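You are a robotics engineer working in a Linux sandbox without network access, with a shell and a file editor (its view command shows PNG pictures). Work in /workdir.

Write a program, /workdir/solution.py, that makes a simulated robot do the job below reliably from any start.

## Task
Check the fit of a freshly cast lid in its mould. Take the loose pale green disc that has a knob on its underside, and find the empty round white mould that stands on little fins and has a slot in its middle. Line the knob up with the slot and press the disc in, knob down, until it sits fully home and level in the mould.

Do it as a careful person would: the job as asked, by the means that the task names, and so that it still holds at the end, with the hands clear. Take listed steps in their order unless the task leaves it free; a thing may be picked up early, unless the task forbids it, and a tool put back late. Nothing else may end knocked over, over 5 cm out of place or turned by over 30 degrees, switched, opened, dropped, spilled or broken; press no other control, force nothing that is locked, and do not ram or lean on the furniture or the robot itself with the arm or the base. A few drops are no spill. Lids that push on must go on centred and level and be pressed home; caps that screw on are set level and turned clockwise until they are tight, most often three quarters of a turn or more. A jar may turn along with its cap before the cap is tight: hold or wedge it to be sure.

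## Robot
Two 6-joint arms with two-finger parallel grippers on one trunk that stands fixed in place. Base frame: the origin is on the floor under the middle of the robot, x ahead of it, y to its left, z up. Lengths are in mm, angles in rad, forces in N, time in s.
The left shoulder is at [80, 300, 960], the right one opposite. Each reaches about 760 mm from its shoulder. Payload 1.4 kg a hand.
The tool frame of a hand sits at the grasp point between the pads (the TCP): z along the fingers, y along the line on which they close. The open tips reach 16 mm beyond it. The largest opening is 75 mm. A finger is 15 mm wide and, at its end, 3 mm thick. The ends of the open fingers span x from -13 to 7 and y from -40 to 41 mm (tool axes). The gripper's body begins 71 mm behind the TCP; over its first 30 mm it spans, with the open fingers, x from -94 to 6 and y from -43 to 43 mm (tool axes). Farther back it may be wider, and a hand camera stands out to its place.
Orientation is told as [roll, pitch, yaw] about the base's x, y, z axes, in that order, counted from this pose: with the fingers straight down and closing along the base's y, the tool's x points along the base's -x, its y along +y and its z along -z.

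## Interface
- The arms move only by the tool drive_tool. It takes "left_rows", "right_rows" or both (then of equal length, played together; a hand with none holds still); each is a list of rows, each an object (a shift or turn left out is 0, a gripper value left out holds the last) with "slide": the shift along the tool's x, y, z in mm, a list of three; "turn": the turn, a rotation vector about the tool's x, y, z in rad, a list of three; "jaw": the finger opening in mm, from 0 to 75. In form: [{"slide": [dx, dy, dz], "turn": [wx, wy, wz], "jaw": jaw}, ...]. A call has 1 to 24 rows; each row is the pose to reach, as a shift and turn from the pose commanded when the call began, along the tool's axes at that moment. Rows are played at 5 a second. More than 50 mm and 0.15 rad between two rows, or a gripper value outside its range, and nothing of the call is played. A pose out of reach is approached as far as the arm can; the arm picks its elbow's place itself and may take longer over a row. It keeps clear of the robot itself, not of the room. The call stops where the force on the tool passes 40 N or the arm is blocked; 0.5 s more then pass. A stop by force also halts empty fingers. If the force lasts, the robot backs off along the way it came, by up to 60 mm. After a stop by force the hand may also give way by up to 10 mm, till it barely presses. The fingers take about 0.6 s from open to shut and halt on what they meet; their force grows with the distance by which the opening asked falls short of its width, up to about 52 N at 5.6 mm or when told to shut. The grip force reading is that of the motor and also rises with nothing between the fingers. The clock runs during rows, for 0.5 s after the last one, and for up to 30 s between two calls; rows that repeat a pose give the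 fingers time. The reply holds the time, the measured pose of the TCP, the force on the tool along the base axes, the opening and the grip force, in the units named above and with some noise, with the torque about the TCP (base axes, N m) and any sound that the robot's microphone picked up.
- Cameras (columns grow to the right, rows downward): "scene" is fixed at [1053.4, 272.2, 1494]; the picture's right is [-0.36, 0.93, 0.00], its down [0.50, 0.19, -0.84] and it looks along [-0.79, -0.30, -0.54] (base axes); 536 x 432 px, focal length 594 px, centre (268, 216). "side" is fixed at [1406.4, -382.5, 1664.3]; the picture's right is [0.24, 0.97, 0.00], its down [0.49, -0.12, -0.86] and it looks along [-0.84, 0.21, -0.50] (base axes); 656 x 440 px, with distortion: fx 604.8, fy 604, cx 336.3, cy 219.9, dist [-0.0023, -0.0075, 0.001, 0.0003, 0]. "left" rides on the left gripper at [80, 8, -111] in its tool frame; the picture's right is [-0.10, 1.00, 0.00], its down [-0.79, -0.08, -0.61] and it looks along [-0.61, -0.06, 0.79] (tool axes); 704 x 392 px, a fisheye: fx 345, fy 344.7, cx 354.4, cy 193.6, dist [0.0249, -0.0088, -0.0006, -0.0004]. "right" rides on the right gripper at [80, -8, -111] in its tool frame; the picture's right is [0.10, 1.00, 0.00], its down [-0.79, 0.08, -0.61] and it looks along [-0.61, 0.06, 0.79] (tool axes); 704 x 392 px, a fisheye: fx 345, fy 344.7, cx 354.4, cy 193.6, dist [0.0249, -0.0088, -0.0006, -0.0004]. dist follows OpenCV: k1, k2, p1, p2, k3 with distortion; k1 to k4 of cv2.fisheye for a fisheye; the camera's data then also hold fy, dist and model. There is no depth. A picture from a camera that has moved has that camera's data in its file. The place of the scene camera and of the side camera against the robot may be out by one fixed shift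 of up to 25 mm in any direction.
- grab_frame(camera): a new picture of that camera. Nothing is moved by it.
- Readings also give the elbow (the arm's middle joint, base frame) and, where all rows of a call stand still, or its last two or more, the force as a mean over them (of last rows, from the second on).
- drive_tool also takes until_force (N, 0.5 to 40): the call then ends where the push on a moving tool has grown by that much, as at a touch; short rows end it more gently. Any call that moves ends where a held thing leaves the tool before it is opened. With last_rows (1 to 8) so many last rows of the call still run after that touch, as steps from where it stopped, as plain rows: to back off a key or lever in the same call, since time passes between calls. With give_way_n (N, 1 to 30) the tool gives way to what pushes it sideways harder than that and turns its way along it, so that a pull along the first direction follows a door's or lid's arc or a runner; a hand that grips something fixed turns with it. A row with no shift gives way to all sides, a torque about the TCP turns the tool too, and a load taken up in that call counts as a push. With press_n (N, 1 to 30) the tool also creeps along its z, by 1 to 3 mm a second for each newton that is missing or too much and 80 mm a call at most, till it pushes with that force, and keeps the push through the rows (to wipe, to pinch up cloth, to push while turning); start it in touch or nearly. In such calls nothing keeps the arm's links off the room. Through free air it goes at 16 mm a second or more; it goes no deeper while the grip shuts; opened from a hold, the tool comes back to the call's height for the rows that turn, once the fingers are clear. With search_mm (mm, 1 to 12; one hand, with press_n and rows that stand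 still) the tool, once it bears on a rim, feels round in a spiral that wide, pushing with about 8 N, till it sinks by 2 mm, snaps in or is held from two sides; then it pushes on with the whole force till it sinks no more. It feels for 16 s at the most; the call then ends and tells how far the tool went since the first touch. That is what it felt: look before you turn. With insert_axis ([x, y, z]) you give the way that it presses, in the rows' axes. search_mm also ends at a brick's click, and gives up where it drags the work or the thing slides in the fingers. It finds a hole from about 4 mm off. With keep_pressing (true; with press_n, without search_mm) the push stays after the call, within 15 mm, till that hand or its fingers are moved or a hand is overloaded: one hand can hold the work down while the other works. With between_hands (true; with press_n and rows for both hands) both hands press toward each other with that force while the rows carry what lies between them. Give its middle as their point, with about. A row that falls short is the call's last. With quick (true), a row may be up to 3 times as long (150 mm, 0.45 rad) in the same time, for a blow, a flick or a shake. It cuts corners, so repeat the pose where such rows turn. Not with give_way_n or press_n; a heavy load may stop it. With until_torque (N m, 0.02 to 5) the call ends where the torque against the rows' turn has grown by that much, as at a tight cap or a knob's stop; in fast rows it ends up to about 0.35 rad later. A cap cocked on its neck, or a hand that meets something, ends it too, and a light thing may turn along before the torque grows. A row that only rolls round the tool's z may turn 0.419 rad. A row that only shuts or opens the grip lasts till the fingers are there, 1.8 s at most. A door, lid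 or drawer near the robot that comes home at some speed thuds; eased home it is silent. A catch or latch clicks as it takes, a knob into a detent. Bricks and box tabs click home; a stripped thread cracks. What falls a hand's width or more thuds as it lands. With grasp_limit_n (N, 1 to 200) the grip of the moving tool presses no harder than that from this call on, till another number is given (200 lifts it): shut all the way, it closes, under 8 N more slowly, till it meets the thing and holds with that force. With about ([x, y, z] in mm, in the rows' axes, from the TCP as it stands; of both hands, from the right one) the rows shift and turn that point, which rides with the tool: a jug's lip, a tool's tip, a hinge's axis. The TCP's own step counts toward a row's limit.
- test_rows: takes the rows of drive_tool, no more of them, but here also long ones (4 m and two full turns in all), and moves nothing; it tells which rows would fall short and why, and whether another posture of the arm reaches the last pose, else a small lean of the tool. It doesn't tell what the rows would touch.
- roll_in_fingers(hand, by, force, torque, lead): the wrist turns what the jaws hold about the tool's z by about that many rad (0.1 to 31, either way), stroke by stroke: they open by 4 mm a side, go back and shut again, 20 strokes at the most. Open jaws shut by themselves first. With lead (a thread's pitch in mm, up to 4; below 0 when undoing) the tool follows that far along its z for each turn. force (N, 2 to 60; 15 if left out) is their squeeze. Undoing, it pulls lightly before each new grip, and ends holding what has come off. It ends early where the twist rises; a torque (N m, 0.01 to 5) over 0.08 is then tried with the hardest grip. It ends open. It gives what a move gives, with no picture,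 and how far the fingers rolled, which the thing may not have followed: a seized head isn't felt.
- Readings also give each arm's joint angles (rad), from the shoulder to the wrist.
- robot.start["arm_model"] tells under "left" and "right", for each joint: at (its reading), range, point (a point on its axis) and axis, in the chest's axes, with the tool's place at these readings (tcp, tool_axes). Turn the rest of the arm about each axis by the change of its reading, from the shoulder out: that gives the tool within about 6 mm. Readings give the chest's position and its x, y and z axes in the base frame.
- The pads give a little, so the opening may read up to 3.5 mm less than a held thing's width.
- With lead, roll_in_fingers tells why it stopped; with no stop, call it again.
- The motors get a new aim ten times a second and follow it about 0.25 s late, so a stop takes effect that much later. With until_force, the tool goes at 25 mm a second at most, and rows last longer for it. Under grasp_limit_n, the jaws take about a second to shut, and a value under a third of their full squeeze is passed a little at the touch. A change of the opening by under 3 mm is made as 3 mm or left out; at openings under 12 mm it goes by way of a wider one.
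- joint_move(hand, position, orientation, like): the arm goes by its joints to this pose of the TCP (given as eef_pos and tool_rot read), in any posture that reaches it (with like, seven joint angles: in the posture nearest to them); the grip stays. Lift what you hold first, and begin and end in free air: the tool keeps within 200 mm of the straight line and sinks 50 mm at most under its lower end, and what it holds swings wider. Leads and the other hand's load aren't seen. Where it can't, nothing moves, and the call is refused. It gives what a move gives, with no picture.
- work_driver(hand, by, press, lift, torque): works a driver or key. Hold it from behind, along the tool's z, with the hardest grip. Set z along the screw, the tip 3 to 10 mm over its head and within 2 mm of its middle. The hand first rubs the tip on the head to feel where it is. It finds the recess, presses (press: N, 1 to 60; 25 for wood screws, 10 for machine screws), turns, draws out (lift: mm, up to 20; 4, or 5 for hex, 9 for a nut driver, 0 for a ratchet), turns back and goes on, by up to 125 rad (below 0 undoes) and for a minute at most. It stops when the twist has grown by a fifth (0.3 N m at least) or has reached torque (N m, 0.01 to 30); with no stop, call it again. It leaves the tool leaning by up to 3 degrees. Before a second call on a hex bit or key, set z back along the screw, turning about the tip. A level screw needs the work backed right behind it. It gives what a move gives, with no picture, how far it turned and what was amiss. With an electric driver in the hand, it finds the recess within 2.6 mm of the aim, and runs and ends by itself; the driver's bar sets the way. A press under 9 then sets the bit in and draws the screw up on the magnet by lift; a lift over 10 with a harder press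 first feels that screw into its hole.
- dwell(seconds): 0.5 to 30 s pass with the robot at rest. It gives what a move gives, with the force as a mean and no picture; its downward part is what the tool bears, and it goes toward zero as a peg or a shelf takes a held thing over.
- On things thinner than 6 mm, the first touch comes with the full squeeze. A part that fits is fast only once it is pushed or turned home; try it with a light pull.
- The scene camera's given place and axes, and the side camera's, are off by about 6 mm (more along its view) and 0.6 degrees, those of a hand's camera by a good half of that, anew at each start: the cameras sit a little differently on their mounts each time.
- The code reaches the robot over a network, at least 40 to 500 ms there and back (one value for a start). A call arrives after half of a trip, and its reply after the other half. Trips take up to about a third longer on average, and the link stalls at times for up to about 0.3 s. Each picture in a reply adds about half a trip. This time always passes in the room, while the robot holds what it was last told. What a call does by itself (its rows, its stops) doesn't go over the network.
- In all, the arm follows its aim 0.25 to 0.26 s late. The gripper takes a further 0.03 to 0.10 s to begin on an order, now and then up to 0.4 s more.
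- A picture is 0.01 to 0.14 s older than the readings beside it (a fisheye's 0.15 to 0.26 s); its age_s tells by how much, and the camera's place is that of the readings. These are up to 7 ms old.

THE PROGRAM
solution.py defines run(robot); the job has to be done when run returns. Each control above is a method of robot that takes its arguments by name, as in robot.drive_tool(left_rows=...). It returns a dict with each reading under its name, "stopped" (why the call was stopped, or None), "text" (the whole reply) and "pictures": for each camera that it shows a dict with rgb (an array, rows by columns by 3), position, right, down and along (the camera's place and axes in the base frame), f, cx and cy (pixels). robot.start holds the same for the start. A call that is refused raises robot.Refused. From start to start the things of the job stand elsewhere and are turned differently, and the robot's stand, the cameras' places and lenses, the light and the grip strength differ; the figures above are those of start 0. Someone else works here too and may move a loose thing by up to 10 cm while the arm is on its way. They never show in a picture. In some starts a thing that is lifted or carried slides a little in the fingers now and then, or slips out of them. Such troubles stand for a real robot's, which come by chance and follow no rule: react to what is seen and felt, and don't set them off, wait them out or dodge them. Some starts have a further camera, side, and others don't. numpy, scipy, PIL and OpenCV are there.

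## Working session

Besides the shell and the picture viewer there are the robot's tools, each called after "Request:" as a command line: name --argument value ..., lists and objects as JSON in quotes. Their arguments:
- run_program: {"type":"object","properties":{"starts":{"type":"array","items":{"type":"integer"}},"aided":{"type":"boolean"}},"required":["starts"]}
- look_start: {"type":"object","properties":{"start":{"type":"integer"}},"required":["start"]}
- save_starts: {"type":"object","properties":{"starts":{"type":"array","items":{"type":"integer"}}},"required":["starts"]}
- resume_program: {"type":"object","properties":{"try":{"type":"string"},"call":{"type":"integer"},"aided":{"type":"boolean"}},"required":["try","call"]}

Start 0 reads:
time: 0.0
left_eef_pos: [306.0, 302.3, 1033.3]
left_tool_rot: [0.005, -0.003, 0.0]
left_wrist_force: [-0.8, -0.2, -0.6]
left_moment: [0.01, 0.03, 0.02]
left_gripper_width: 74.9
left_finger_force: 0.1
left_joint angles: [-0.005, 0.082, 0.0, 1.525, 1.531, 1.576, -0.003]
left_elbow: [102.1, 300.0, 1223.1]
right_eef_pos: [234.5, -460.4, 1034.1]
right_tool_rot: [0.002, 0.012, -0.009]
right_wrist_force: [-0.5, -0.3, 0.3]
right_moment: [0.01, 0.0, 0.03]
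right_gripper_width: 74.9
right_finger_force: 0.1
right_joint angles: [-0.632, 0.026, 0.0, 1.585, 1.541, 1.576, -0.623]
right_elbow: [82.0, -315.9, 1223.9]
chest position: [0.0, -0.1, 960.1]
chest axes: [[1.0, 0.0, 0.0], [0.0, 1.0, 0.0], [0.0, 0.0, 1.0]]
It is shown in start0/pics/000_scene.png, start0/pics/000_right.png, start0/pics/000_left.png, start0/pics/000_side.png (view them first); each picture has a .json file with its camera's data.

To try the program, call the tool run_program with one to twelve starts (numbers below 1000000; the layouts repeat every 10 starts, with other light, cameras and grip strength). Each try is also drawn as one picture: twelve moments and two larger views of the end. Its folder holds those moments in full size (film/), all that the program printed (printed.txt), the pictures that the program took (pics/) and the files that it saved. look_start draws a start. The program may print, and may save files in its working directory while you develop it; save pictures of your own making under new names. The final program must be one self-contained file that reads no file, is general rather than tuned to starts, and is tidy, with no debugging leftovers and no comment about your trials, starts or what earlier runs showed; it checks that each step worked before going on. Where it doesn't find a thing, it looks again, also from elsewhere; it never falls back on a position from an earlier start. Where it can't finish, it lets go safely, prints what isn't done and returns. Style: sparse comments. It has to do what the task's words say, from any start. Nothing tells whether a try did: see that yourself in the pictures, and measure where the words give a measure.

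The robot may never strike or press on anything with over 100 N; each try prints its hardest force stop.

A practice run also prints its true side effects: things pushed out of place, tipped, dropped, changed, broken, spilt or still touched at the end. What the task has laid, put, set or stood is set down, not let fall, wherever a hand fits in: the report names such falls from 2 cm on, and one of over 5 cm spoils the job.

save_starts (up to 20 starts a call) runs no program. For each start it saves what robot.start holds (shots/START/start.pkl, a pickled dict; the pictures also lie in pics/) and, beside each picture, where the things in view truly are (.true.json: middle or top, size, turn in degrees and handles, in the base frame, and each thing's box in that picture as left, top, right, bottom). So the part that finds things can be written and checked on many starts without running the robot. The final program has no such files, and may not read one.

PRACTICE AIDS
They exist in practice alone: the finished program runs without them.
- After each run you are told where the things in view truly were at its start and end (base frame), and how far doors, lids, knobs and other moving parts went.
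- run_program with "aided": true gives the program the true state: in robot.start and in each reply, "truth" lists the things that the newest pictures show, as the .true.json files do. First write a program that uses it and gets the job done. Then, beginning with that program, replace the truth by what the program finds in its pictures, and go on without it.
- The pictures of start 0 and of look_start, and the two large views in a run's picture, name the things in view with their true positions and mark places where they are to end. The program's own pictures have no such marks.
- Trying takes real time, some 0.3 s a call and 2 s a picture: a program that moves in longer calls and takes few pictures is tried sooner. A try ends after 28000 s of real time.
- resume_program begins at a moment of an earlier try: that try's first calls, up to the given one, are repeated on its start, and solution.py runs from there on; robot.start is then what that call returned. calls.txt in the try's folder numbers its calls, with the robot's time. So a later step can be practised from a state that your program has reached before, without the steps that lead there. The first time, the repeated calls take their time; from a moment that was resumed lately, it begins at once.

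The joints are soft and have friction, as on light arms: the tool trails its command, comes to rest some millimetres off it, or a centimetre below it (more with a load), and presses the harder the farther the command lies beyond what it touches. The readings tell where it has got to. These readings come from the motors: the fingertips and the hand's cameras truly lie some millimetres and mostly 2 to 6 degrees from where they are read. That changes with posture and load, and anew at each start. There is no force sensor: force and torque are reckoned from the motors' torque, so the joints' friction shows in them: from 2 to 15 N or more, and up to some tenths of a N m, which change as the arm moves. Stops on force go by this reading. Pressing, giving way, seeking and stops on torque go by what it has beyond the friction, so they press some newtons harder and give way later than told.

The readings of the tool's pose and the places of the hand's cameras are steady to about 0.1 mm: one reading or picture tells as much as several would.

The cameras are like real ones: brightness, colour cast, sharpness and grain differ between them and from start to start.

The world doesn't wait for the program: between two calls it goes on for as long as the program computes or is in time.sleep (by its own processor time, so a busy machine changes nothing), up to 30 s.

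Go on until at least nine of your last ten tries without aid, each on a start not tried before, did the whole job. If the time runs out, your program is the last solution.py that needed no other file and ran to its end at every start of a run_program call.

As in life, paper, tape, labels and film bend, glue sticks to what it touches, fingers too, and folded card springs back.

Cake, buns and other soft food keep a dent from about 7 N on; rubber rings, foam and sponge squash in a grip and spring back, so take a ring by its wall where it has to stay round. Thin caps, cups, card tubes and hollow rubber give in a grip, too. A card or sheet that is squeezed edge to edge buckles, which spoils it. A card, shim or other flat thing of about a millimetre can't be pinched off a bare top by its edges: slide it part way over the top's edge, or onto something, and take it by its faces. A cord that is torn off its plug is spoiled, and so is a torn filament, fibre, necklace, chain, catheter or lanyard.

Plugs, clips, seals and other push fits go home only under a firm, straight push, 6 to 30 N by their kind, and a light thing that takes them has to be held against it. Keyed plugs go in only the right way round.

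```bash
cd /workdir; ls -laR . | head -50; cat start0/pics/*.json; nproc; python3 -V
```

```text
.:
total 16
drwxr-xr-x  4 agent agent 4096 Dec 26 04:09 .
drwxr-xr-x 22 root  root  4096 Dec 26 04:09 ..
drwxr-xr-x  2 agent agent 4096 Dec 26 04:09 pics
drwxr-xr-x  3 agent agent 4096 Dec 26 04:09 start0

./pics:
total 8
drwxr-xr-x 2 agent agent 4096 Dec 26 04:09 .
drwxr-xr-x 4 agent agent 4096 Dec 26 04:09 ..

./start0:
total 12
drwxr-xr-x 3 agent agent 4096 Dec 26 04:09 .
drwxr-xr-x 4 agent agent 4096 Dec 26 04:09 ..
drwxr-xr-x 2 agent agent 4096 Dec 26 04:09 pics

./start0/pics:
total 1428
drwxr-xr-x 2 agent agent   4096 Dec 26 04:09 .
drwxr-xr-x 3 agent agent   4096 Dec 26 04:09 ..
-rw-r--r-- 1 agent agent    275 Jan  1  1970 000_left.json
-rw-r--r-- 1 agent agent 392239 Jan  1  1970 000_left.png
-rw-r--r-- 1 agent agent    272 Jan  1  1970 000_right.json
-rw-r--r-- 1 agent agent 332633 Jan  1  1970 000_right.png
-rw-r--r-- 1 agent agent    197 Jan  1  1970 000_scene.json
-rw-r--r-- 1 agent agent 310301 Jan  1  1970 000_scene.png
-rw-r--r-- 1 agent agent    275 Jan  1  1970 000_side.json
-rw-r--r-- 1 agent agent 397180 Jan  1  1970 000_side.png
{"position": [225.0, 308.9, 1143.7], "right": [0.0957, 0.9954, 0.0052], "down": [0.7847, -0.0787, 0.6148], "along": [0.6124, -0.0548, -0.7887], "f": 345.0, "cx": 354.4, "cy": 193.6, "fy": 344.7, "dist": [0.0249, -0.0088, -0.0006, -0.0004], "model": "fisheye", "age_s": 0.171}{"position": [154.6, -467.9, 1146.0], "right": [-0.0897, 0.996, 0.0026], "down": [0.7943, 0.07, 0.6035], "along": [0.6009, 0.0563, -0.7974], "f": 345.0, "cx": 354.4, "cy": 193.6, "fy": 344.7, "dist": [0.0249, -0.0088, -0.0006, -0.0004], "model": "fisheye", "age_s": 0.182}{"position": [1053.4, 272.2, 1494.0], "right": [-0.3588, 0.9334, 0.0], "down": [0.5017, 0.1929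, -0.8433], "along": [-0.7871, -0.3026, -0.5375], "f": 593.5, "cx": 268.0, "cy": 216.0, "age_s": 0.102}{"position": [1406.4, -382.5, 1664.3], "right": [0.2423, 0.9702, 0.0], "down": [0.4897, -0.1223, -0.8632], "along": [-0.8375, 0.2092, -0.5048], "f": 604.8, "cx": 336.3, "cy": 219.9, "fy": 604.0, "dist": [-0.0023, -0.0075, 0.001, 0.0003, 0], "model": "radial", "age_s": 0.107}2
Python 3.13.15
```

View /workdir/start0/pics/000_scene.png

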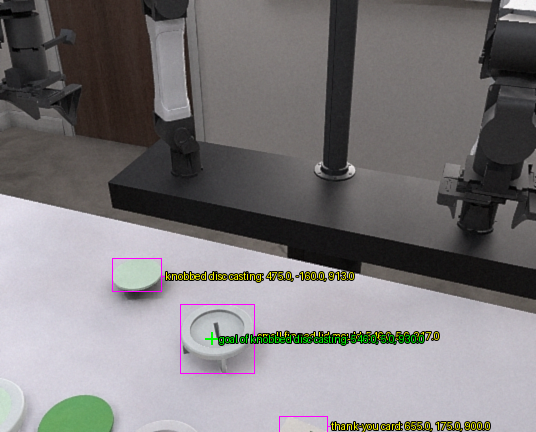

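View /workdir/start0/pics/000_right.png

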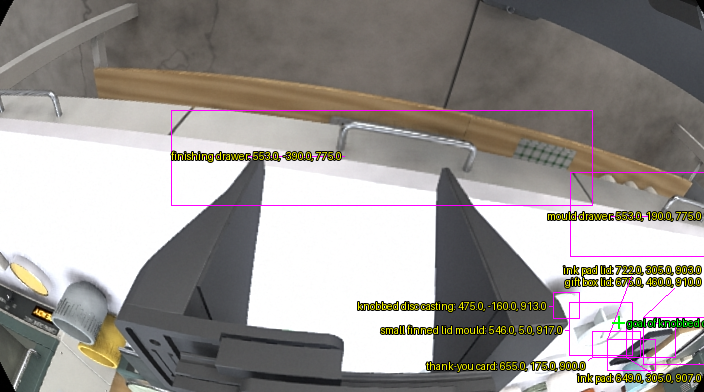

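View /workdir/start0/pics/000_left.png

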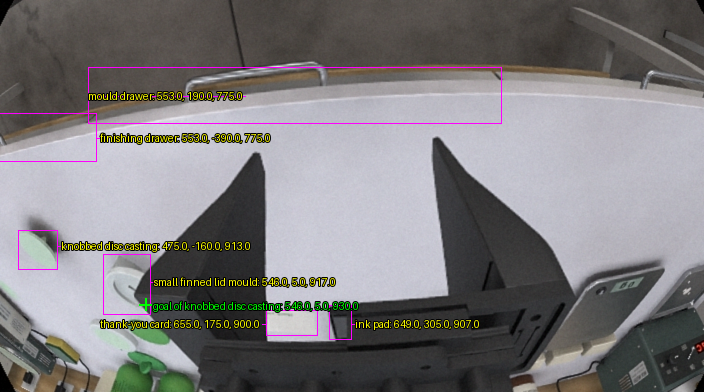

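View /workdir/start0/pics/000_side.png

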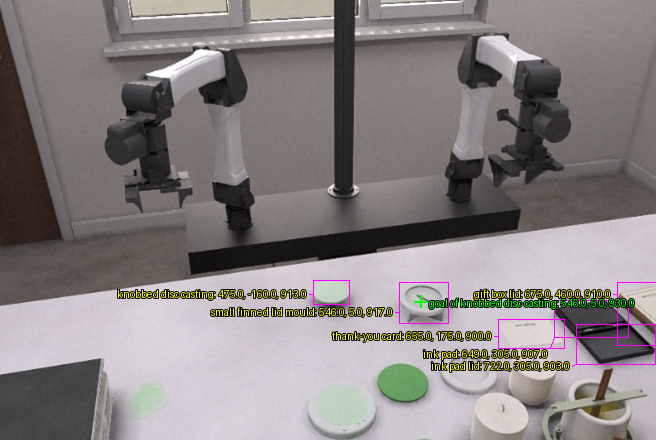

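Request:
save_starts --starts '[0,1,2,3,4,5,6,7,8,9,10,11,12,13,14,15,16,17,18,19]'

```text
shots/0: start.pkl, pics/000_scene.true.json, pics/000_right.true.json, pics/000_left.true.json, pics/000_side.true.json
shots/1: start.pkl, pics/000_scene.true.json, pics/000_right.true.json, pics/000_left.true.json, pics/000_side.true.json
shots/2: start.pkl, pics/000_scene.true.json, pics/000_right.true.json, pics/000_left.true.json, pics/000_side.true.json
shots/3: start.pkl, pics/000_scene.true.json, pics/000_right.true.json, pics/000_left.true.json, pics/000_side.true.json
shots/4: start.pkl, pics/000_scene.true.json, pics/000_right.true.json, pics/000_left.true.json, pics/000_side.true.json
shots/5: start.pkl, pics/000_scene.true.json, pics/000_right.true.json, pics/000_left.true.json, pics/000_side.true.json
shots/6: start.pkl, pics/000_scene.true.json, pics/000_right.true.json, pics/000_left.true.json, pics/000_side.true.json
shots/7: start.pkl, pics/000_scene.true.json, pics/000_right.true.json, pics/000_left.true.json, pics/000_side.true.json
shots/8: start.pkl, pics/000_scene.true.json, pics/000_right.true.json, pics/000_left.true.json, pics/000_side.true.json
shots/9: start.pkl, pics/000_scene.true.json, pics/000_right.true.json, pics/000_left.true.json, pics/000_side.true.json
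shots/10: start.pkl, pics/000_scene.true.json, pics/000_right.true.json, pics/000_left.true.json, pics/000_side.true.json
shots/11: start.pkl, pics/000_scene.true.json, pics/000_right.true.json, pics/000_left.true.json, pics/000_side.true.json
shots/12: start.pkl, pics/000_scene.true.json, pics/000_right.true.json, pics/000_left.true.json, pics/000_side.true.json
shots/13: start.pkl, pics/000_scene.true.json, pics/000_right.true.json, pics/000_left.true.json, pics/000_side.true.json
shots/14: start.pkl, pics/000_scene.true.json, pics/000_right.true.json, pics/000_left.true.json, pics/000_side.true.json
shots/15: start.pkl, pics/000_scene.true.json, pics/000_right.true.json, pics/000_left.true.json, pics/000_side.true.json
shots/16: start.pkl, pics/000_scene.true.json, pics/000_right.true.json, pics/000_left.true.json, pics/000_side.true.json
shots/17: start.pkl, pics/000_scene.true.json, pics/000_right.true.json, pics/000_left.true.json, pics/000_side.true.json
shots/18: start.pkl, pics/000_scene.true.json, pics/000_right.true.json, pics/000_left.true.json, pics/000_side.true.json
shots/19: start.pkl, pics/000_scene.true.json, pics/000_right.true.json, pics/000_left.true.json, pics/000_side.true.json
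```

```bash
cd /workdir; ls shots/0 shots/0/pics; cat shots/0/pics/000_scene.true.json; echo; cat shots/0/pics/000_side.true.json; python3 -c "
import pickle,pprint
d=pickle.load(open('shots/0/start.pkl','rb'))
for k,v in d.items():
    if k=='pictures':
        for c,p in v.items(): print(c,{a:(b if a!='rgb' else b.shape) for a,b in p.items()})
    else: print(k); pprint.pprint(v,width=200)
"
```

```text
shots/0:
pics
start.pkl

shots/0/pics:
000_left.json
000_left.png
000_left.true.json
000_right.json
000_right.png
000_right.true.json
000_scene.json
000_scene.png
000_scene.true.json
000_side.json
000_side.png
000_side.true.json
{"time_s": 0.0, "things": [{"name": "knobbed disc casting", "centre": [475.0, -160.0, 913.0], "size": [69.0, 69.0, 26.0], "yaw": 179.0, "tilt": 0, "foot_top_z": [900.0, 926.0], "box": [112, 258, 161, 291]}, {"name": "mould knob small", "top": [546.0, 5.0, 930.0], "size": [49.0, 49.0], "yaw": 124.0}, {"name": "ink pad", "centre": [649.0, 305.0, 907.0], "size": [110.0, 72.0, 14.0], "yaw": -90.0, "tilt": 0, "foot_top_z": [900.0, 914.0]}, {"name": "mould drawer", "centre": [553.0, 190.0, 775.0], "handles": [[336.0, 190.0, 790.0]], "moves": "slides", "axis": [-1.0, 0.0, 0.0], "now": 0.0, "shut_open": [0.0, 360.0]}, {"name": "thank-you card", "centre": [655.0, 175.0, 900.0], "size": [100.0, 65.0, 0.0], "yaw": -96.0, "tilt": 0, "foot_top_z": [900.0, 900.0], "box": [279, 416, 327, 432]}, {"name": "small finned lid mould", "centre": [546.0, 5.0, 917.0], "size": [96.0, 96.0, 35.0], "yaw": 124.0, "tilt": 0, "foot_top_z": [900.0, 935.0], "box": [180, 304, 254, 373]}, {"name": "gift box lid", "centre": [675.0, 460.0, 910.0], "size": [134.0, 134.0, 20.0], "yaw": -87.0, "tilt": 0, "foot_top_z": [900.0, 920.0]}, {"name": "finishing drawer", "centre": [553.0,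 -390.0, 775.0], "handles": [[336.0, -390.0, 790.0]], "moves": "slides", "axis": [-1.0, 0.0, 0.0], "now": 0.0, "shut_open": [0.0, 360.0]}, {"name": "ink pad lid", "centre": [722.0, 305.0, 903.0], "handles": [[758.0, 305.0, 907.0]], "moves": "turns", "axis": [0.0, 1.0, 0.0], "pivot": [686.0, 305.0, 912.0], "now": 180.0, "shut_open": [0.0, 180.0]}]}
{"time_s": 0.0, "things": [{"name": "knobbed disc casting", "centre": [475.0, -160.0, 913.0], "size": [69.0, 69.0, 26.0], "yaw": 179.0, "tilt": 0, "foot_top_z": [900.0, 926.0], "box": [313, 280, 349, 304]}, {"name": "mould knob small", "top": [546.0, 5.0, 930.0], "size": [49.0, 49.0], "yaw": 124.0}, {"name": "ink pad", "centre": [649.0, 305.0, 907.0], "size": [110.0, 72.0, 14.0], "yaw": -90.0, "tilt": 0, "foot_top_z": [900.0, 914.0], "box": [554, 300, 628, 337]}, {"name": "mould drawer", "centre": [553.0, 190.0, 775.0], "handles": [[336.0, 190.0, 790.0]], "moves": "slides", "axis": [-1.0, 0.0, 0.0], "now": 0.0, "shut_open": [0.0, 360.0]}, {"name": "thank-you card", "centre": [655.0, 175.0, 900.0], "size": [100.0, 65.0, 0.0], "yaw": -96.0, "tilt": 0, "foot_top_z": [900.0, 900.0], "box": [498, 319, 564, 348]}, {"name": "small finned lid mould", "centre": [546.0, 5.0, 917.0], "size": [96.0, 96.0, 35.0], "yaw": 124.0, "tilt": 0, "foot_top_z": [900.0, 935.0], "box": [399, 282, 448, 323]}, {"name": "gift box lid", "centre": [675.0, 460.0, 910.0], "size": [134.0, 134.0, 20.0], "yaw": -87.0, "tilt": 0, "foot_top_z": [900.0, 920.0], "box": [617, 282, 674, 345]}, {"name": "finishing drawer", "centre": [553.0, -390.0, 775.0], "handles": [[336.0, -390.0, 790.0]], "moves": "slides", "axis": [-1.0, 0.0, 0.0], "now": 0.0, "shut_open": [0.0, 360.0]}, {"name": "ink pad lid", "centre": [722.0, 305.0, 903.0], "handles": [[758.0, 305.0, 907.0]], "moves":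 "turns", "axis": [0.0, 1.0, 0.0], "pivot": [686.0, 305.0, 912.0], "now": 180.0, "shut_open": [0.0, 180.0], "box": [576, 324, 655, 364]}]}stopped
None
text
('time: 0.0\n'
 'left_eef_pos: [306.0, 302.3, 1033.3]\n'
 'left_tool_rot: [0.005, -0.003, 0.0]\n'
 'left_wrist_force: [-0.8, -0.2, -0.6]\n'
 'left_moment: [0.01, 0.03, 0.02]\n'
 'left_gripper_width: 74.9\n'
 'left_finger_force: 0.1\n'
 'left_joint angles: [-0.005, 0.082, 0.0, 1.525, 1.531, 1.576, -0.003]\n'
 'left_elbow: [102.1, 300.0, 1223.1]\n'
 'right_eef_pos: [234.5, -460.4, 1034.1]\n'
 'right_tool_rot: [0.002, 0.012, -0.009]\n'
 'right_wrist_force: [-0.5, -0.3, 0.3]\n'
 'right_moment: [0.01, 0.0, 0.03]\n'
 'right_gripper_width: 74.9\n'
 'right_finger_force: 0.1\n'
 'right_joint angles: [-0.632, 0.026, 0.0, 1.585, 1.541, 1.576, -0.623]\n'
 'right_elbow: [82.0, -315.9, 1223.9]\n'
 'chest position: [0.0, -0.1, 960.1]\n'
 'chest axes: [[1.0, 0.0, 0.0], [0.0, 1.0, 0.0], [0.0, 0.0, 1.0]]')
time
0.0
left_eef_pos
[306.0, 302.3, 1033.3]
left_tool_rot
[0.005, -0.003, 0.0]
left_wrist_force
[-0.8, -0.2, -0.6]
left_moment
[0.01, 0.03, 0.02]
left_gripper_width
74.9
left_finger_force
0.1
left_joint angles
[-0.005, 0.082, 0.0, 1.525, 1.531, 1.576, -0.003]
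left_elbow
[102.1, 300.0, 1223.1]
right_eef_pos
[234.5, -460.4, 1034.1]
right_tool_rot
[0.002, 0.012, -0.009]
right_wrist_force
[-0.5, -0.3, 0.3]
right_moment
[0.01, 0.0, 0.03]
right_gripper_width
74.9
right_finger_force
0.1
right_joint angles
[-0.632, 0.026, 0.0, 1.585, 1.541, 1.576, -0.623]
right_elbow
[82.0, -315.9, 1223.9]
chest position
[0.0, -0.1, 960.1]
chest axes
[[1.0, 0.0, 0.0], [0.0, 1.0, 0.0], [0.0, 0.0, 1.0]]
scene {'position': array([1053.4,  272.2, 1494. ]), 'right': array([-0.3588,  0.9334,  0.    ]), 'down': array([ 0.5017,  0.1929, -0.8433]), 'along': array([-0.7871, -0.3026, -0.5375]), 'f': 593.5, 'cx': 268.0, 'cy': 216.0, 'age_s': 0.102, 'rgb': (432, 536, 3)}
right {'position': array([ 154.6, -467.9, 1146. ]), 'right': array([-0.0897,  0.996 ,  0.0026]), 'down': array([0.7943, 0.07  , 0.6035]), 'along': array([ 0.6009,  0.0563, -0.7974]), 'f': 345.0, 'cx': 354.4, 'cy': 193.6, 'fy': 344.7, 'dist': array([ 0.0249, -0.0088, -0.0006, -0.0004]), 'model': 'fisheye', 'age_s': 0.182, 'rgb': (392, 704, 3)}
left {'position': array([ 225. ,  308.9, 1143.7]), 'right': array([0.0957, 0.9954, 0.0052]), 'down': array([ 0.7847, -0.0787,  0.6148]), 'along': array([ 0.6124, -0.0548, -0.7887]), 'f': 345.0, 'cx': 354.4, 'cy': 193.6, 'fy': 344.7, 'dist': array([ 0.0249, -0.0088, -0.0006, -0.0004]), 'model': 'fisheye', 'age_s': 0.171, 'rgb': (392, 704, 3)}
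side {'position': array([1406.4, -382.5, 1664.3]), 'right': array([0.2423, 0.9702, 0.    ]), 'down': array([ 0.4897, -0.1223, -0.8632]), 'along': array([-0.8375,  0.2092, -0.5048]), 'f': 604.8, 'cx': 336.3, 'cy': 219.9, 'fy': 604.0, 'dist': array([-0.0023, -0.0075,  0.001 ,  0.0003,  0.    ]), 'model': 'radial', 'age_s': 0.107, 'rgb': (440, 656, 3)}
arm_model
{'left': {'at': [-0.00471, 0.0829, 0.0, 1.52542, 1.52996, 1.57656, -0.00436],
          'axis': [[0.0, 0.0, -1.0], [-0.0047, 1.0, 0.0], [0.0, 0.0, 0.0], [-0.0047, 1.0, 0.0], [-0.0047, 1.0, 0.0], [1.0, 0.0047, 0.0032], [-0.0031, -0.0057, 1.0]],
          'point': [[60.0, 300.0, -40.9], [80.0, 300.1, 0.0], [80.0, 300.1, 0.0], [101.9, 300.2, 263.1], [348.9, 301.3, 313.8], [388.7, 301.5, 240.0], [349.3, 301.6, 204.5]],
          'range': [[-2.58309, 3.01942], [-1.53589, 2.05949], [0.0, 0.0], [0.03491, 3.05433], [-1.53589, 1.53589], [0.03491, 3.10669], [-2.05949, 2.05949]],
          'slides': [False, False, False, False, False, False, False],
          'tcp': [305.7, 302.3, 73.4],
          'tool_axes': [[-1.0, -0.0004, -0.0032], [-0.0004, 1.0, 0.0057], [0.0031, 0.0057, -1.0]]},
 'right': {'at': [-0.63181, 0.02601, 0.0, 1.58511, 1.54147, 1.57551, -0.62256],
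           'axis': [[0.0, 0.0, 1.0], [0.5906, 0.807, 0.0], [0.0, 0.0, 0.0], [0.5906, 0.807, 0.0], [0.5906, 0.807, 0.0], [-0.8069, 0.5906, 0.011], [-0.0116, 0.0027, -0.9999]],
           'point': [[60.0, -300.0, -40.9], [76.2, -311.8, 0.0], [76.2, -311.8, 0.0], [81.7, -315.9, 263.9], [281.2, -461.9, 314.0], [312.4, -484.7, 239.6], [280.1, -461.3, 204.7]],
           'range': [[-2.58309, 3.01942], [-1.53589, 2.05949], [0.0, 0.0], [0.03491, 3.05433], [-1.53589, 1.53589], [0.03491, 3.10669], [-2.05949, 2.05949]],
           'slides': [False, False, False, False, False, False, False],
           'tcp': [234.6, -460.5, 74.2],
           'tool_axes': [[-0.9999, 0.0093, 0.0117], [0.0093, 1.0, 0.0026], [-0.0116, 0.0027, -0.9999]]}}
```

```bash
cd /workdir; python3 -c "
import pickle,json,glob
import numpy as np
from PIL import Image
for s in range(20):
    d=pickle.load(open(f'shots/{s}/start.pkl','rb'))
    T={}
    for f in glob.glob(f'shots/{s}/pics/*.true.json'):
        j=json.load(open(f))
        for t in (j if isinstance(j,list) else j.get('things',j)):
            T[t['name']]=t
    print(s,list(d['pictures']),d['left_eef_pos'],d['right_eef_pos'],d['chest position'] if 'chest position' in d else '')
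    for n,t in T.items():
        if 'disc' in n or 'lid mould' in n: print('   ',t)
    print('   ',list(T))
"; pip list 2>/dev/null
```

```text
0 ['scene', 'right', 'left', 'side'] [306.0, 302.3, 1033.3] [234.5, -460.4, 1034.1] [0.0, -0.1, 960.1]
    {'name': 'knobbed disc casting', 'centre': [475.0, -160.0, 913.0], 'size': [69.0, 69.0, 26.0], 'yaw': 179.0, 'tilt': 0, 'foot_top_z': [900.0, 926.0], 'box': [18, 230, 57, 269]}
    {'name': 'small finned lid mould', 'centre': [546.0, 5.0, 917.0], 'size': [96.0, 96.0, 35.0], 'yaw': 124.0, 'tilt': 0, 'foot_top_z': [900.0, 935.0], 'box': [103, 254, 150, 314]}
    ['knobbed disc casting', 'mould knob small', 'ink pad', 'mould drawer', 'thank-you card', 'small finned lid mould', 'gift box lid', 'finishing drawer', 'ink pad lid']
1 ['scene', 'right', 'left', 'side'] [308.2, 302.3, 1033.4] [236.7, -463.5, 1034.8] [0.1, 0.1, 959.8]
    {'name': 'knobbed disc casting', 'centre': [636.0, -148.0, 913.0], 'size': [69.0, 69.0, 26.0], 'yaw': -138.0, 'tilt': 0, 'foot_top_z': [900.0, 926.0], 'box': [85, 320, 125, 353]}
    {'name': 'small finned lid mould', 'centre': [552.0, 138.0, 917.0], 'size': [96.0, 96.0, 35.0], 'yaw': 171.0, 'tilt': 0, 'foot_top_z': [900.0, 935.0], 'box': [271, 306, 281, 341]}
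    ['knobbed disc casting', 'mould knob small', 'small finned lid mould', 'mould drawer', 'thank-you card', 'ink pad', 'vibrator switch', 'vibration dial', 'finishing drawer', 'ink pad lid']
2 ['scene', 'right', 'left', 'side'] [237.5, 461.7, 1033.9] [235.0, -459.7, 1034.9] [0.1, -0.0, 960.2]
    {'name': 'knobbed disc casting', 'centre': [587.0, -129.0, 913.0], 'size': [69.0, 69.0, 26.0], 'yaw': -143.0, 'tilt': 0, 'foot_top_z': [900.0, 926.0], 'box': [38, 305, 72, 335]}
    ['knobbed disc casting', 'mould knob small', 'vibrator switch', 'ink pad', 'vibration dial', 'mould drawer']
3 ['scene', 'right', 'left', 'side'] [395.0, 298.1, 887.6] [398.6, -303.5, 884.9] [0.1, -0.0, 960.0]
    {'name': 'knobbed disc casting', 'centre': [561.0, -104.0, 913.0], 'size': [69.0, 69.0, 26.0], 'yaw': -34.0, 'tilt': 0, 'foot_top_z': [900.0, 926.0], 'box': [-4, 313, 50, 363]}
    {'name': 'small finned lid mould', 'centre': [677.0, 41.0, 917.0], 'size': [96.0, 96.0, 35.0], 'yaw': -175.0, 'tilt': 0, 'foot_top_z': [900.0, 935.0], 'box': [113, 368, 205, 431]}
    ['knobbed disc casting', 'mould knob small', 'finishing drawer', 'mould drawer', 'small finned lid mould', 'ink pad', 'thank-you card']
4 ['scene', 'right', 'left', 'side'] [305.9, 300.4, 1033.0] [240.0, -463.5, 1034.4] [0.0, -0.1, 959.9]
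    {'name': 'knobbed disc casting', 'centre': [544.0, -61.0, 913.0], 'size': [69.0, 69.0, 26.0], 'yaw': -62.0, 'tilt': 0, 'foot_top_z': [900.0, 926.0], 'box': [91, 285, 133, 321]}
    {'name': 'small finned lid mould', 'centre': [593.0, 141.0, 917.0], 'size': [96.0, 96.0, 35.0], 'yaw': -90.0, 'tilt': 0, 'foot_top_z': [900.0, 935.0], 'box': [263, 312, 293, 357]}
    ['knobbed disc casting', 'mould knob small', 'small finned lid mould', 'mould drawer', 'thank-you card', 'ink pad', 'vibrator switch', 'vibration dial', 'finishing drawer', 'ink pad lid']
5 ['scene', 'right', 'left', 'side'] [302.7, 298.5, 887.7] [306.4, -301.9, 884.4] [-0.1, -0.2, 960.0]
    {'name': 'knobbed disc casting', 'centre': [559.0, -280.0, 913.0], 'size': [69.0, 69.0, 26.0], 'yaw': 172.0, 'tilt': 0, 'foot_top_z': [900.0, 926.0], 'box': [-24, 320, 16, 360]}
    {'name': 'small finned lid mould', 'centre': [582.0, 148.0, 917.0], 'size': [96.0, 96.0, 35.0], 'yaw': -22.0, 'tilt': 0, 'foot_top_z': [900.0, 935.0], 'box': [177, 386, 245, 437]}
    ['knobbed disc casting', 'mould knob small', 'small finned lid mould', 'finishing drawer', 'mould drawer', 'ink pad', 'thank-you card']
6 ['scene', 'right', 'left', 'side'] [305.2, 300.3, 885.1] [306.2, -298.0, 884.5] [-0.0, -0.0, 960.0]
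    {'name': 'knobbed disc casting', 'centre': [498.0, -103.0, 913.0], 'size': [69.0, 69.0, 26.0], 'yaw': -79.0, 'tilt': 0, 'foot_top_z': [900.0, 926.0], 'box': [19, 344, 76, 393]}
    {'name': 'small finned lid mould', 'centre': [598.0, 243.0, 917.0], 'size': [96.0, 96.0, 35.0], 'yaw': -132.0, 'tilt': 0, 'foot_top_z': [900.0, 935.0]}
    ['knobbed disc casting', 'mould knob small', 'small finned lid mould', 'mould drawer', 'finishing drawer', 'thank-you card', 'vibrator switch', 'vibration dial', 'ink pad']
7 ['scene', 'right', 'left', 'side'] [306.0, 300.2, 884.6] [306.8, -302.7, 884.5] [-0.1, -0.2, 960.1]
    {'name': 'knobbed disc casting', 'centre': [604.0, -153.0, 913.0], 'size': [69.0, 69.0, 26.0], 'yaw': -155.0, 'tilt': 0, 'foot_top_z': [900.0, 926.0], 'box': [59, 368, 105, 406]}
    {'name': 'small finned lid mould', 'centre': [604.0, 35.0, 917.0], 'size': [96.0, 96.0, 35.0], 'yaw': 145.0, 'tilt': 0, 'foot_top_z': [900.0, 935.0], 'box': [130, 385, 222, 444]}
    ['knobbed disc casting', 'mould knob small', 'finishing drawer', 'mould drawer', 'ink pad', 'small finned lid mould', 'thank-you card']
8 ['scene', 'right', 'left', 'side'] [322.6, 299.8, 1031.1] [236.7, -462.9, 1034.7] [-0.0, -0.0, 959.9]
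    {'name': 'knobbed disc casting', 'centre': [481.0, -140.0, 913.0], 'size': [69.0, 69.0, 26.0], 'yaw': 106.0, 'tilt': 0, 'foot_top_z': [900.0, 926.0], 'box': [25, 261, 69, 304]}
    {'name': 'small finned lid mould', 'centre': [444.0, 51.0, 917.0], 'size': [96.0, 96.0, 35.0], 'yaw': 73.0, 'tilt': 0, 'foot_top_z': [900.0, 935.0], 'box': [86, 206, 178, 299]}
    ['knobbed disc casting', 'mould knob small', 'small finned lid mould', 'mould drawer', 'ink pad', 'thank-you card', 'ink pad lid', 'finishing drawer', 'gift box lid', 'vibrator switch']
9 ['scene', 'right', 'left', 'side'] [393.2, 302.1, 888.6] [399.7, -300.4, 885.0] [-0.0, -0.0, 959.9]
    {'name': 'knobbed disc casting', 'centre': [553.0, -107.0, 913.0], 'size': [69.0, 69.0, 26.0], 'yaw': 77.0, 'tilt': 0, 'foot_top_z': [900.0, 926.0], 'box': [-25, 288, 25, 339]}
    {'name': 'small finned lid mould', 'centre': [728.0, 65.0, 917.0], 'size': [96.0, 96.0, 35.0], 'yaw': 82.0, 'tilt': 0, 'foot_top_z': [900.0, 935.0], 'box': [128, 377, 216, 435]}
    ['knobbed disc casting', 'mould knob small', 'finishing drawer', 'mould drawer', 'ink pad', 'small finned lid mould', 'thank-you card']
10 ['scene', 'right', 'left', 'side'] [305.9, 302.3, 1033.2] [235.5, -461.3, 1034.3] [-0.1, 0.0, 960.1]
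    {'name': 'knobbed disc casting', 'centre': [475.0, -160.0, 913.0], 'size': [69.0, 69.0, 26.0], 'yaw': 179.0, 'tilt': 0, 'foot_top_z': [900.0, 926.0], 'box': [18, 236, 58, 275]}
    {'name': 'small finned lid mould', 'centre': [546.0, 5.0, 917.0], 'size': [96.0, 96.0, 35.0], 'yaw': 124.0, 'tilt': 0, 'foot_top_z': [900.0, 935.0], 'box': [105, 261, 169, 323]}
    ['knobbed disc casting', 'mould knob small', 'ink pad', 'mould drawer', 'thank-you card', 'small finned lid mould', 'gift box lid', 'finishing drawer', 'ink pad lid']
11 ['scene', 'right', 'left', 'side'] [308.3, 300.7, 1033.2] [236.6, -463.5, 1034.8] [-0.1, -0.0, 960.1]
    {'name': 'knobbed disc casting', 'centre': [636.0, -148.0, 913.0], 'size': [69.0, 69.0, 26.0], 'yaw': -138.0, 'tilt': 0, 'foot_top_z': [900.0, 926.0], 'box': [88, 315, 128, 347]}
    {'name': 'small finned lid mould', 'centre': [552.0, 138.0, 917.0], 'size': [96.0, 96.0, 35.0], 'yaw': 171.0, 'tilt': 0, 'foot_top_z': [900.0, 935.0], 'box': [268, 298, 284, 339]}
    ['knobbed disc casting', 'mould knob small', 'small finned lid mould', 'mould drawer', 'thank-you card', 'ink pad', 'vibrator switch', 'vibration dial', 'finishing drawer', 'ink pad lid']
12 ['scene', 'right', 'left', 'side'] [236.6, 462.8, 1034.1] [234.7, -459.9, 1034.9] [-0.1, 0.0, 959.9]
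    {'name': 'knobbed disc casting', 'centre': [587.0, -129.0, 913.0], 'size': [69.0, 69.0, 26.0], 'yaw': -143.0, 'tilt': 0, 'foot_top_z': [900.0, 926.0], 'box': [35, 310, 69, 341]}
    ['knobbed disc casting', 'mould knob small', 'vibrator switch', 'vibration dial', 'ink pad', 'mould drawer']
13 ['scene', 'right', 'left', 'side'] [394.5, 303.1, 887.6] [399.4, -302.9, 884.5] [-0.1, -0.0, 960.0]
    {'name': 'knobbed disc casting', 'centre': [561.0, -104.0, 913.0], 'size': [69.0, 69.0, 26.0], 'yaw': -34.0, 'tilt': 0, 'foot_top_z': [900.0, 926.0], 'box': [-13, 314, 42, 366]}
    {'name': 'small finned lid mould', 'centre': [677.0, 41.0, 917.0], 'size': [96.0, 96.0, 35.0], 'yaw': -175.0, 'tilt': 0, 'foot_top_z': [900.0, 935.0], 'box': [103, 371, 197, 437]}
    ['knobbed disc casting', 'mould knob small', 'finishing drawer', 'mould drawer', 'small finned lid mould', 'ink pad', 'thank-you card']
14 ['scene', 'right', 'left', 'side'] [306.3, 302.7, 1033.0] [239.1, -465.1, 1034.9] [-0.0, -0.1, 960.0]
    {'name': 'knobbed disc casting', 'centre': [544.0, -61.0, 913.0], 'size': [69.0, 69.0, 26.0], 'yaw': -62.0, 'tilt': 0, 'foot_top_z': [900.0, 926.0], 'box': [89, 284, 136, 321]}
    {'name': 'small finned lid mould', 'centre': [593.0, 141.0, 917.0], 'size': [96.0, 96.0, 35.0], 'yaw': -90.0, 'tilt': 0, 'foot_top_z': [900.0, 935.0], 'box': [273, 312, 292, 348]}
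    ['knobbed disc casting', 'mould knob small', 'small finned lid mould', 'mould drawer', 'thank-you card', 'ink pad', 'vibrator switch', 'vibration dial', 'finishing drawer', 'ink pad lid']
15 ['scene', 'right', 'left', 'side'] [302.9, 300.0, 892.2] [306.2, -298.4, 884.4] [0.0, -0.2, 959.9]
    {'name': 'knobbed disc casting', 'centre': [559.0, -280.0, 913.0], 'size': [69.0, 69.0, 26.0], 'yaw': 172.0, 'tilt': 0, 'foot_top_z': [900.0, 926.0], 'box': [-24, 322, 16, 362]}
    {'name': 'small finned lid mould', 'centre': [582.0, 148.0, 917.0], 'size': [96.0, 96.0, 35.0], 'yaw': -22.0, 'tilt': 0, 'foot_top_z': [900.0, 935.0], 'box': [178, 384, 229, 431]}
    ['knobbed disc casting', 'mould knob small', 'small finned lid mould', 'finishing drawer', 'mould drawer', 'ink pad', 'thank-you card']
16 ['scene', 'right', 'left', 'side'] [305.8, 298.0, 885.5] [306.5, -298.1, 884.6] [0.1, -0.1, 960.1]
    {'name': 'knobbed disc casting', 'centre': [498.0, -103.0, 913.0], 'size': [69.0, 69.0, 26.0], 'yaw': -79.0, 'tilt': 0, 'foot_top_z': [900.0, 926.0], 'box': [20, 345, 77, 394]}
    {'name': 'small finned lid mould', 'centre': [598.0, 243.0, 917.0], 'size': [96.0, 96.0, 35.0], 'yaw': -132.0, 'tilt': 0, 'foot_top_z': [900.0, 935.0]}
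    ['knobbed disc casting', 'mould knob small', 'small finned lid mould', 'mould drawer', 'finishing drawer', 'thank-you card', 'vibrator switch', 'vibration dial', 'ink pad']
17 ['scene', 'right', 'left', 'side'] [305.7, 302.2, 884.8] [306.6, -300.7, 884.2] [-0.1, -0.1, 960.0]
    {'name': 'knobbed disc casting', 'centre': [604.0, -153.0, 913.0], 'size': [69.0, 69.0, 26.0], 'yaw': -155.0, 'tilt': 0, 'foot_top_z': [900.0, 926.0], 'box': [49, 375, 97, 415]}
    {'name': 'small finned lid mould', 'centre': [604.0, 35.0, 917.0], 'size': [96.0, 96.0, 35.0], 'yaw': 145.0, 'tilt': 0, 'foot_top_z': [900.0, 935.0], 'box': [122, 393, 216, 454]}
    ['knobbed disc casting', 'mould knob small', 'finishing drawer', 'mould drawer', 'ink pad', 'small finned lid mould', 'thank-you card']
18 ['scene', 'right', 'left', 'side'] [322.5, 300.7, 1031.6] [236.7, -463.0, 1034.4] [0.1, 0.1, 960.0]
    {'name': 'knobbed disc casting', 'centre': [481.0, -140.0, 913.0], 'size': [69.0, 69.0, 26.0], 'yaw': 106.0, 'tilt': 0, 'foot_top_z': [900.0, 926.0], 'box': [23, 261, 67, 304]}
    {'name': 'small finned lid mould', 'centre': [444.0, 51.0, 917.0], 'size': [96.0, 96.0, 35.0], 'yaw': 73.0, 'tilt': 0, 'foot_top_z': [900.0, 935.0], 'box': [84, 207, 179, 300]}
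    ['knobbed disc casting', 'mould knob small', 'small finned lid mould', 'mould drawer', 'ink pad', 'thank-you card', 'ink pad lid', 'finishing drawer', 'gift box lid', 'vibrator switch']
19 ['scene', 'right', 'left', 'side'] [393.2, 301.0, 888.3] [399.6, -300.5, 884.8] [0.0, -0.0, 959.9]
    {'name': 'knobbed disc casting', 'centre': [553.0, -107.0, 913.0], 'size': [69.0, 69.0, 26.0], 'yaw': 77.0, 'tilt': 0, 'foot_top_z': [900.0, 926.0], 'box': [-23, 288, 27, 339]}
    {'name': 'small finned lid mould', 'centre': [728.0, 65.0, 917.0], 'size': [96.0, 96.0, 35.0], 'yaw': 82.0, 'tilt': 0, 'foot_top_z': [900.0, 935.0], 'box': [132, 379, 219, 437]}
    ['knobbed disc casting', 'mould knob small', 'finishing drawer', 'mould drawer', 'ink pad', 'small finned lid mould', 'thank-you card']
```

```bash
cd /workdir; mkdir -p v; python3 -c "
import pickle,json,glob
import numpy as np
from PIL import Image
for cam in ['scene','side']:
  ims=[pickle.load(open(f'shots/{s}/start.pkl','rb'))['pictures'][cam]['rgb'] for s in range(10)]
  print([i.shape for i in ims])
  H=max(i.shape[0] for i in ims);W=max(i.shape[1] for i in ims)
  for part,(a,b) in enumerate([(0,6),(6,10)]):
    M=np.zeros((H*2,W*3,3),np.uint8)
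    for k,i in enumerate(ims[a:b]):
      M[(k//3)*H:(k//3)*H+i.shape[0],(k%3)*W:(k%3)*W+i.shape[1]]=i
    Image.fromarray(M).save(f'v/{cam}{part}.png')
for s in range(20):
  P=pickle.load(open(f'shots/{s}/start.pkl','rb'))['pictures']
  print(s,[(c,P[c]['position'].tolist(),P[c]['f']) for c in ['scene','side']])
"; python3 -c "import numpy,scipy,cv2,PIL;print(numpy.__version__,scipy.__version__,cv2.__version__,PIL.__version__)"; python3 -c "import matplotlib"; python3 -c "import torch"; which gcc g++
```

```text
[(432, 536, 3), (432, 536, 3), (432, 536, 3), (432, 536, 3), (432, 536, 3), (432, 536, 3), (432, 536, 3), (432, 536, 3), (432, 536, 3), (432, 536, 3)]
[(440, 656, 3), (440, 656, 3), (440, 656, 3), (440, 656, 3), (440, 656, 3), (440, 656, 3), (440, 656, 3), (440, 656, 3), (440, 656, 3), (440, 656, 3)]
0 [('scene', [1053.4, 272.2, 1494.0], 593.5), ('side', [1406.4, -382.5, 1664.3], 604.8)]
1 [('scene', [72.4, -623.5, 1636.5], 415.5), ('side', [609.5, 572.0, 1636.7], 604.8)]
2 [('scene', [1124.8, -214.4, 1672.9], 593.5), ('side', [88.5, 636.2, 1670.9], 450.4)]
3 [('scene', [84.0, 788.5, 1776.3], 593.5), ('side', [821.7, -592.9, 1496.5], 604.8)]
4 [('scene', [1322.6, -601.3, 1682.5], 593.5), ('side', [1137.7, 113.7, 1506.4], 604.8)]
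5 [('scene', [78.4, -551.2, 1543.8], 436.3), ('side', [106.1, 547.6, 1543.4], 442.0)]
6 [('scene', [137.4, -425.1, 1674.0], 395.5), ('side', [136.3, 490.2, 1625.7], 491.1)]
7 [('scene', [183.6, -573.1, 1573.2], 447.1), ('side', [103.4, 439.6, 1645.4], 451.8)]
8 [('scene', [991.3, -401.9, 1507.5], 593.5), ('side', [316.5, -709.4, 1619.6], 604.8)]
9 [('scene', [198.6, 497.8, 1602.7], 474.3), ('side', [194.9, -494.5, 1603.3], 446.7)]
10 [('scene', [932.3, 374.4, 1561.4], 593.5), ('side', [-13.6, -439.8, 1729.6], 455.9)]
11 [('scene', [1508.8, -136.7, 1697.6], 593.5), ('side', [422.3, -825.8, 1523.0], 604.8)]
12 [('scene', [-29.7, -924.5, 1847.1], 593.5), ('side', [-61.9, 564.6, 1637.5], 461.3)]
13 [('scene', [147.2, 551.6, 1513.8], 470.5), ('side', [88.4, -610.2, 1944.1], 604.8)]
14 [('scene', [1127.9, 83.4, 1537.7], 593.5), ('side', [304.6, -780.4, 1541.2], 604.8)]
15 [('scene', [1407.1, -389.9, 1621.5], 593.5), ('side', [55.3, 929.1, 1620.7], 604.8)]
16 [('scene', [166.4, 461.0, 1661.9], 486.2), ('side', [716.4, -455.9, 1664.3], 604.8)]
17 [('scene', [66.2, -668.9, 1931.3], 593.5), ('side', [37.6, 605.5, 1964.4], 604.8)]
18 [('scene', [1054.6, -83.2, 1527.7], 593.5), ('side', [614.3, -700.7, 1568.6], 604.8)]
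19 [('scene', [1151.4, 321.4, 1455.7], 593.5), ('side', [469.6, 696.4, 1457.5], 604.8)]
2.3.5 1.16.1 4.12.0 12.3.0Traceback (most recent call last):
  File "<string>", line 1, in <module>
    import matplotlib
ModuleNotFoundError: No module named 'matplotlib'
Traceback (most recent call last):
  File "<string>", line 1, in <module>
    import torch
ModuleNotFoundError: No module named 'torch'
which: no gcc in (/usr/local/sbin:/usr/local/bin:/usr/sbin:/usr/bin:/sbin:/bin)
which: no g++ in (/usr/local/sbin:/usr/local/bin:/usr/sbin:/usr/bin:/sbin:/bin)
```

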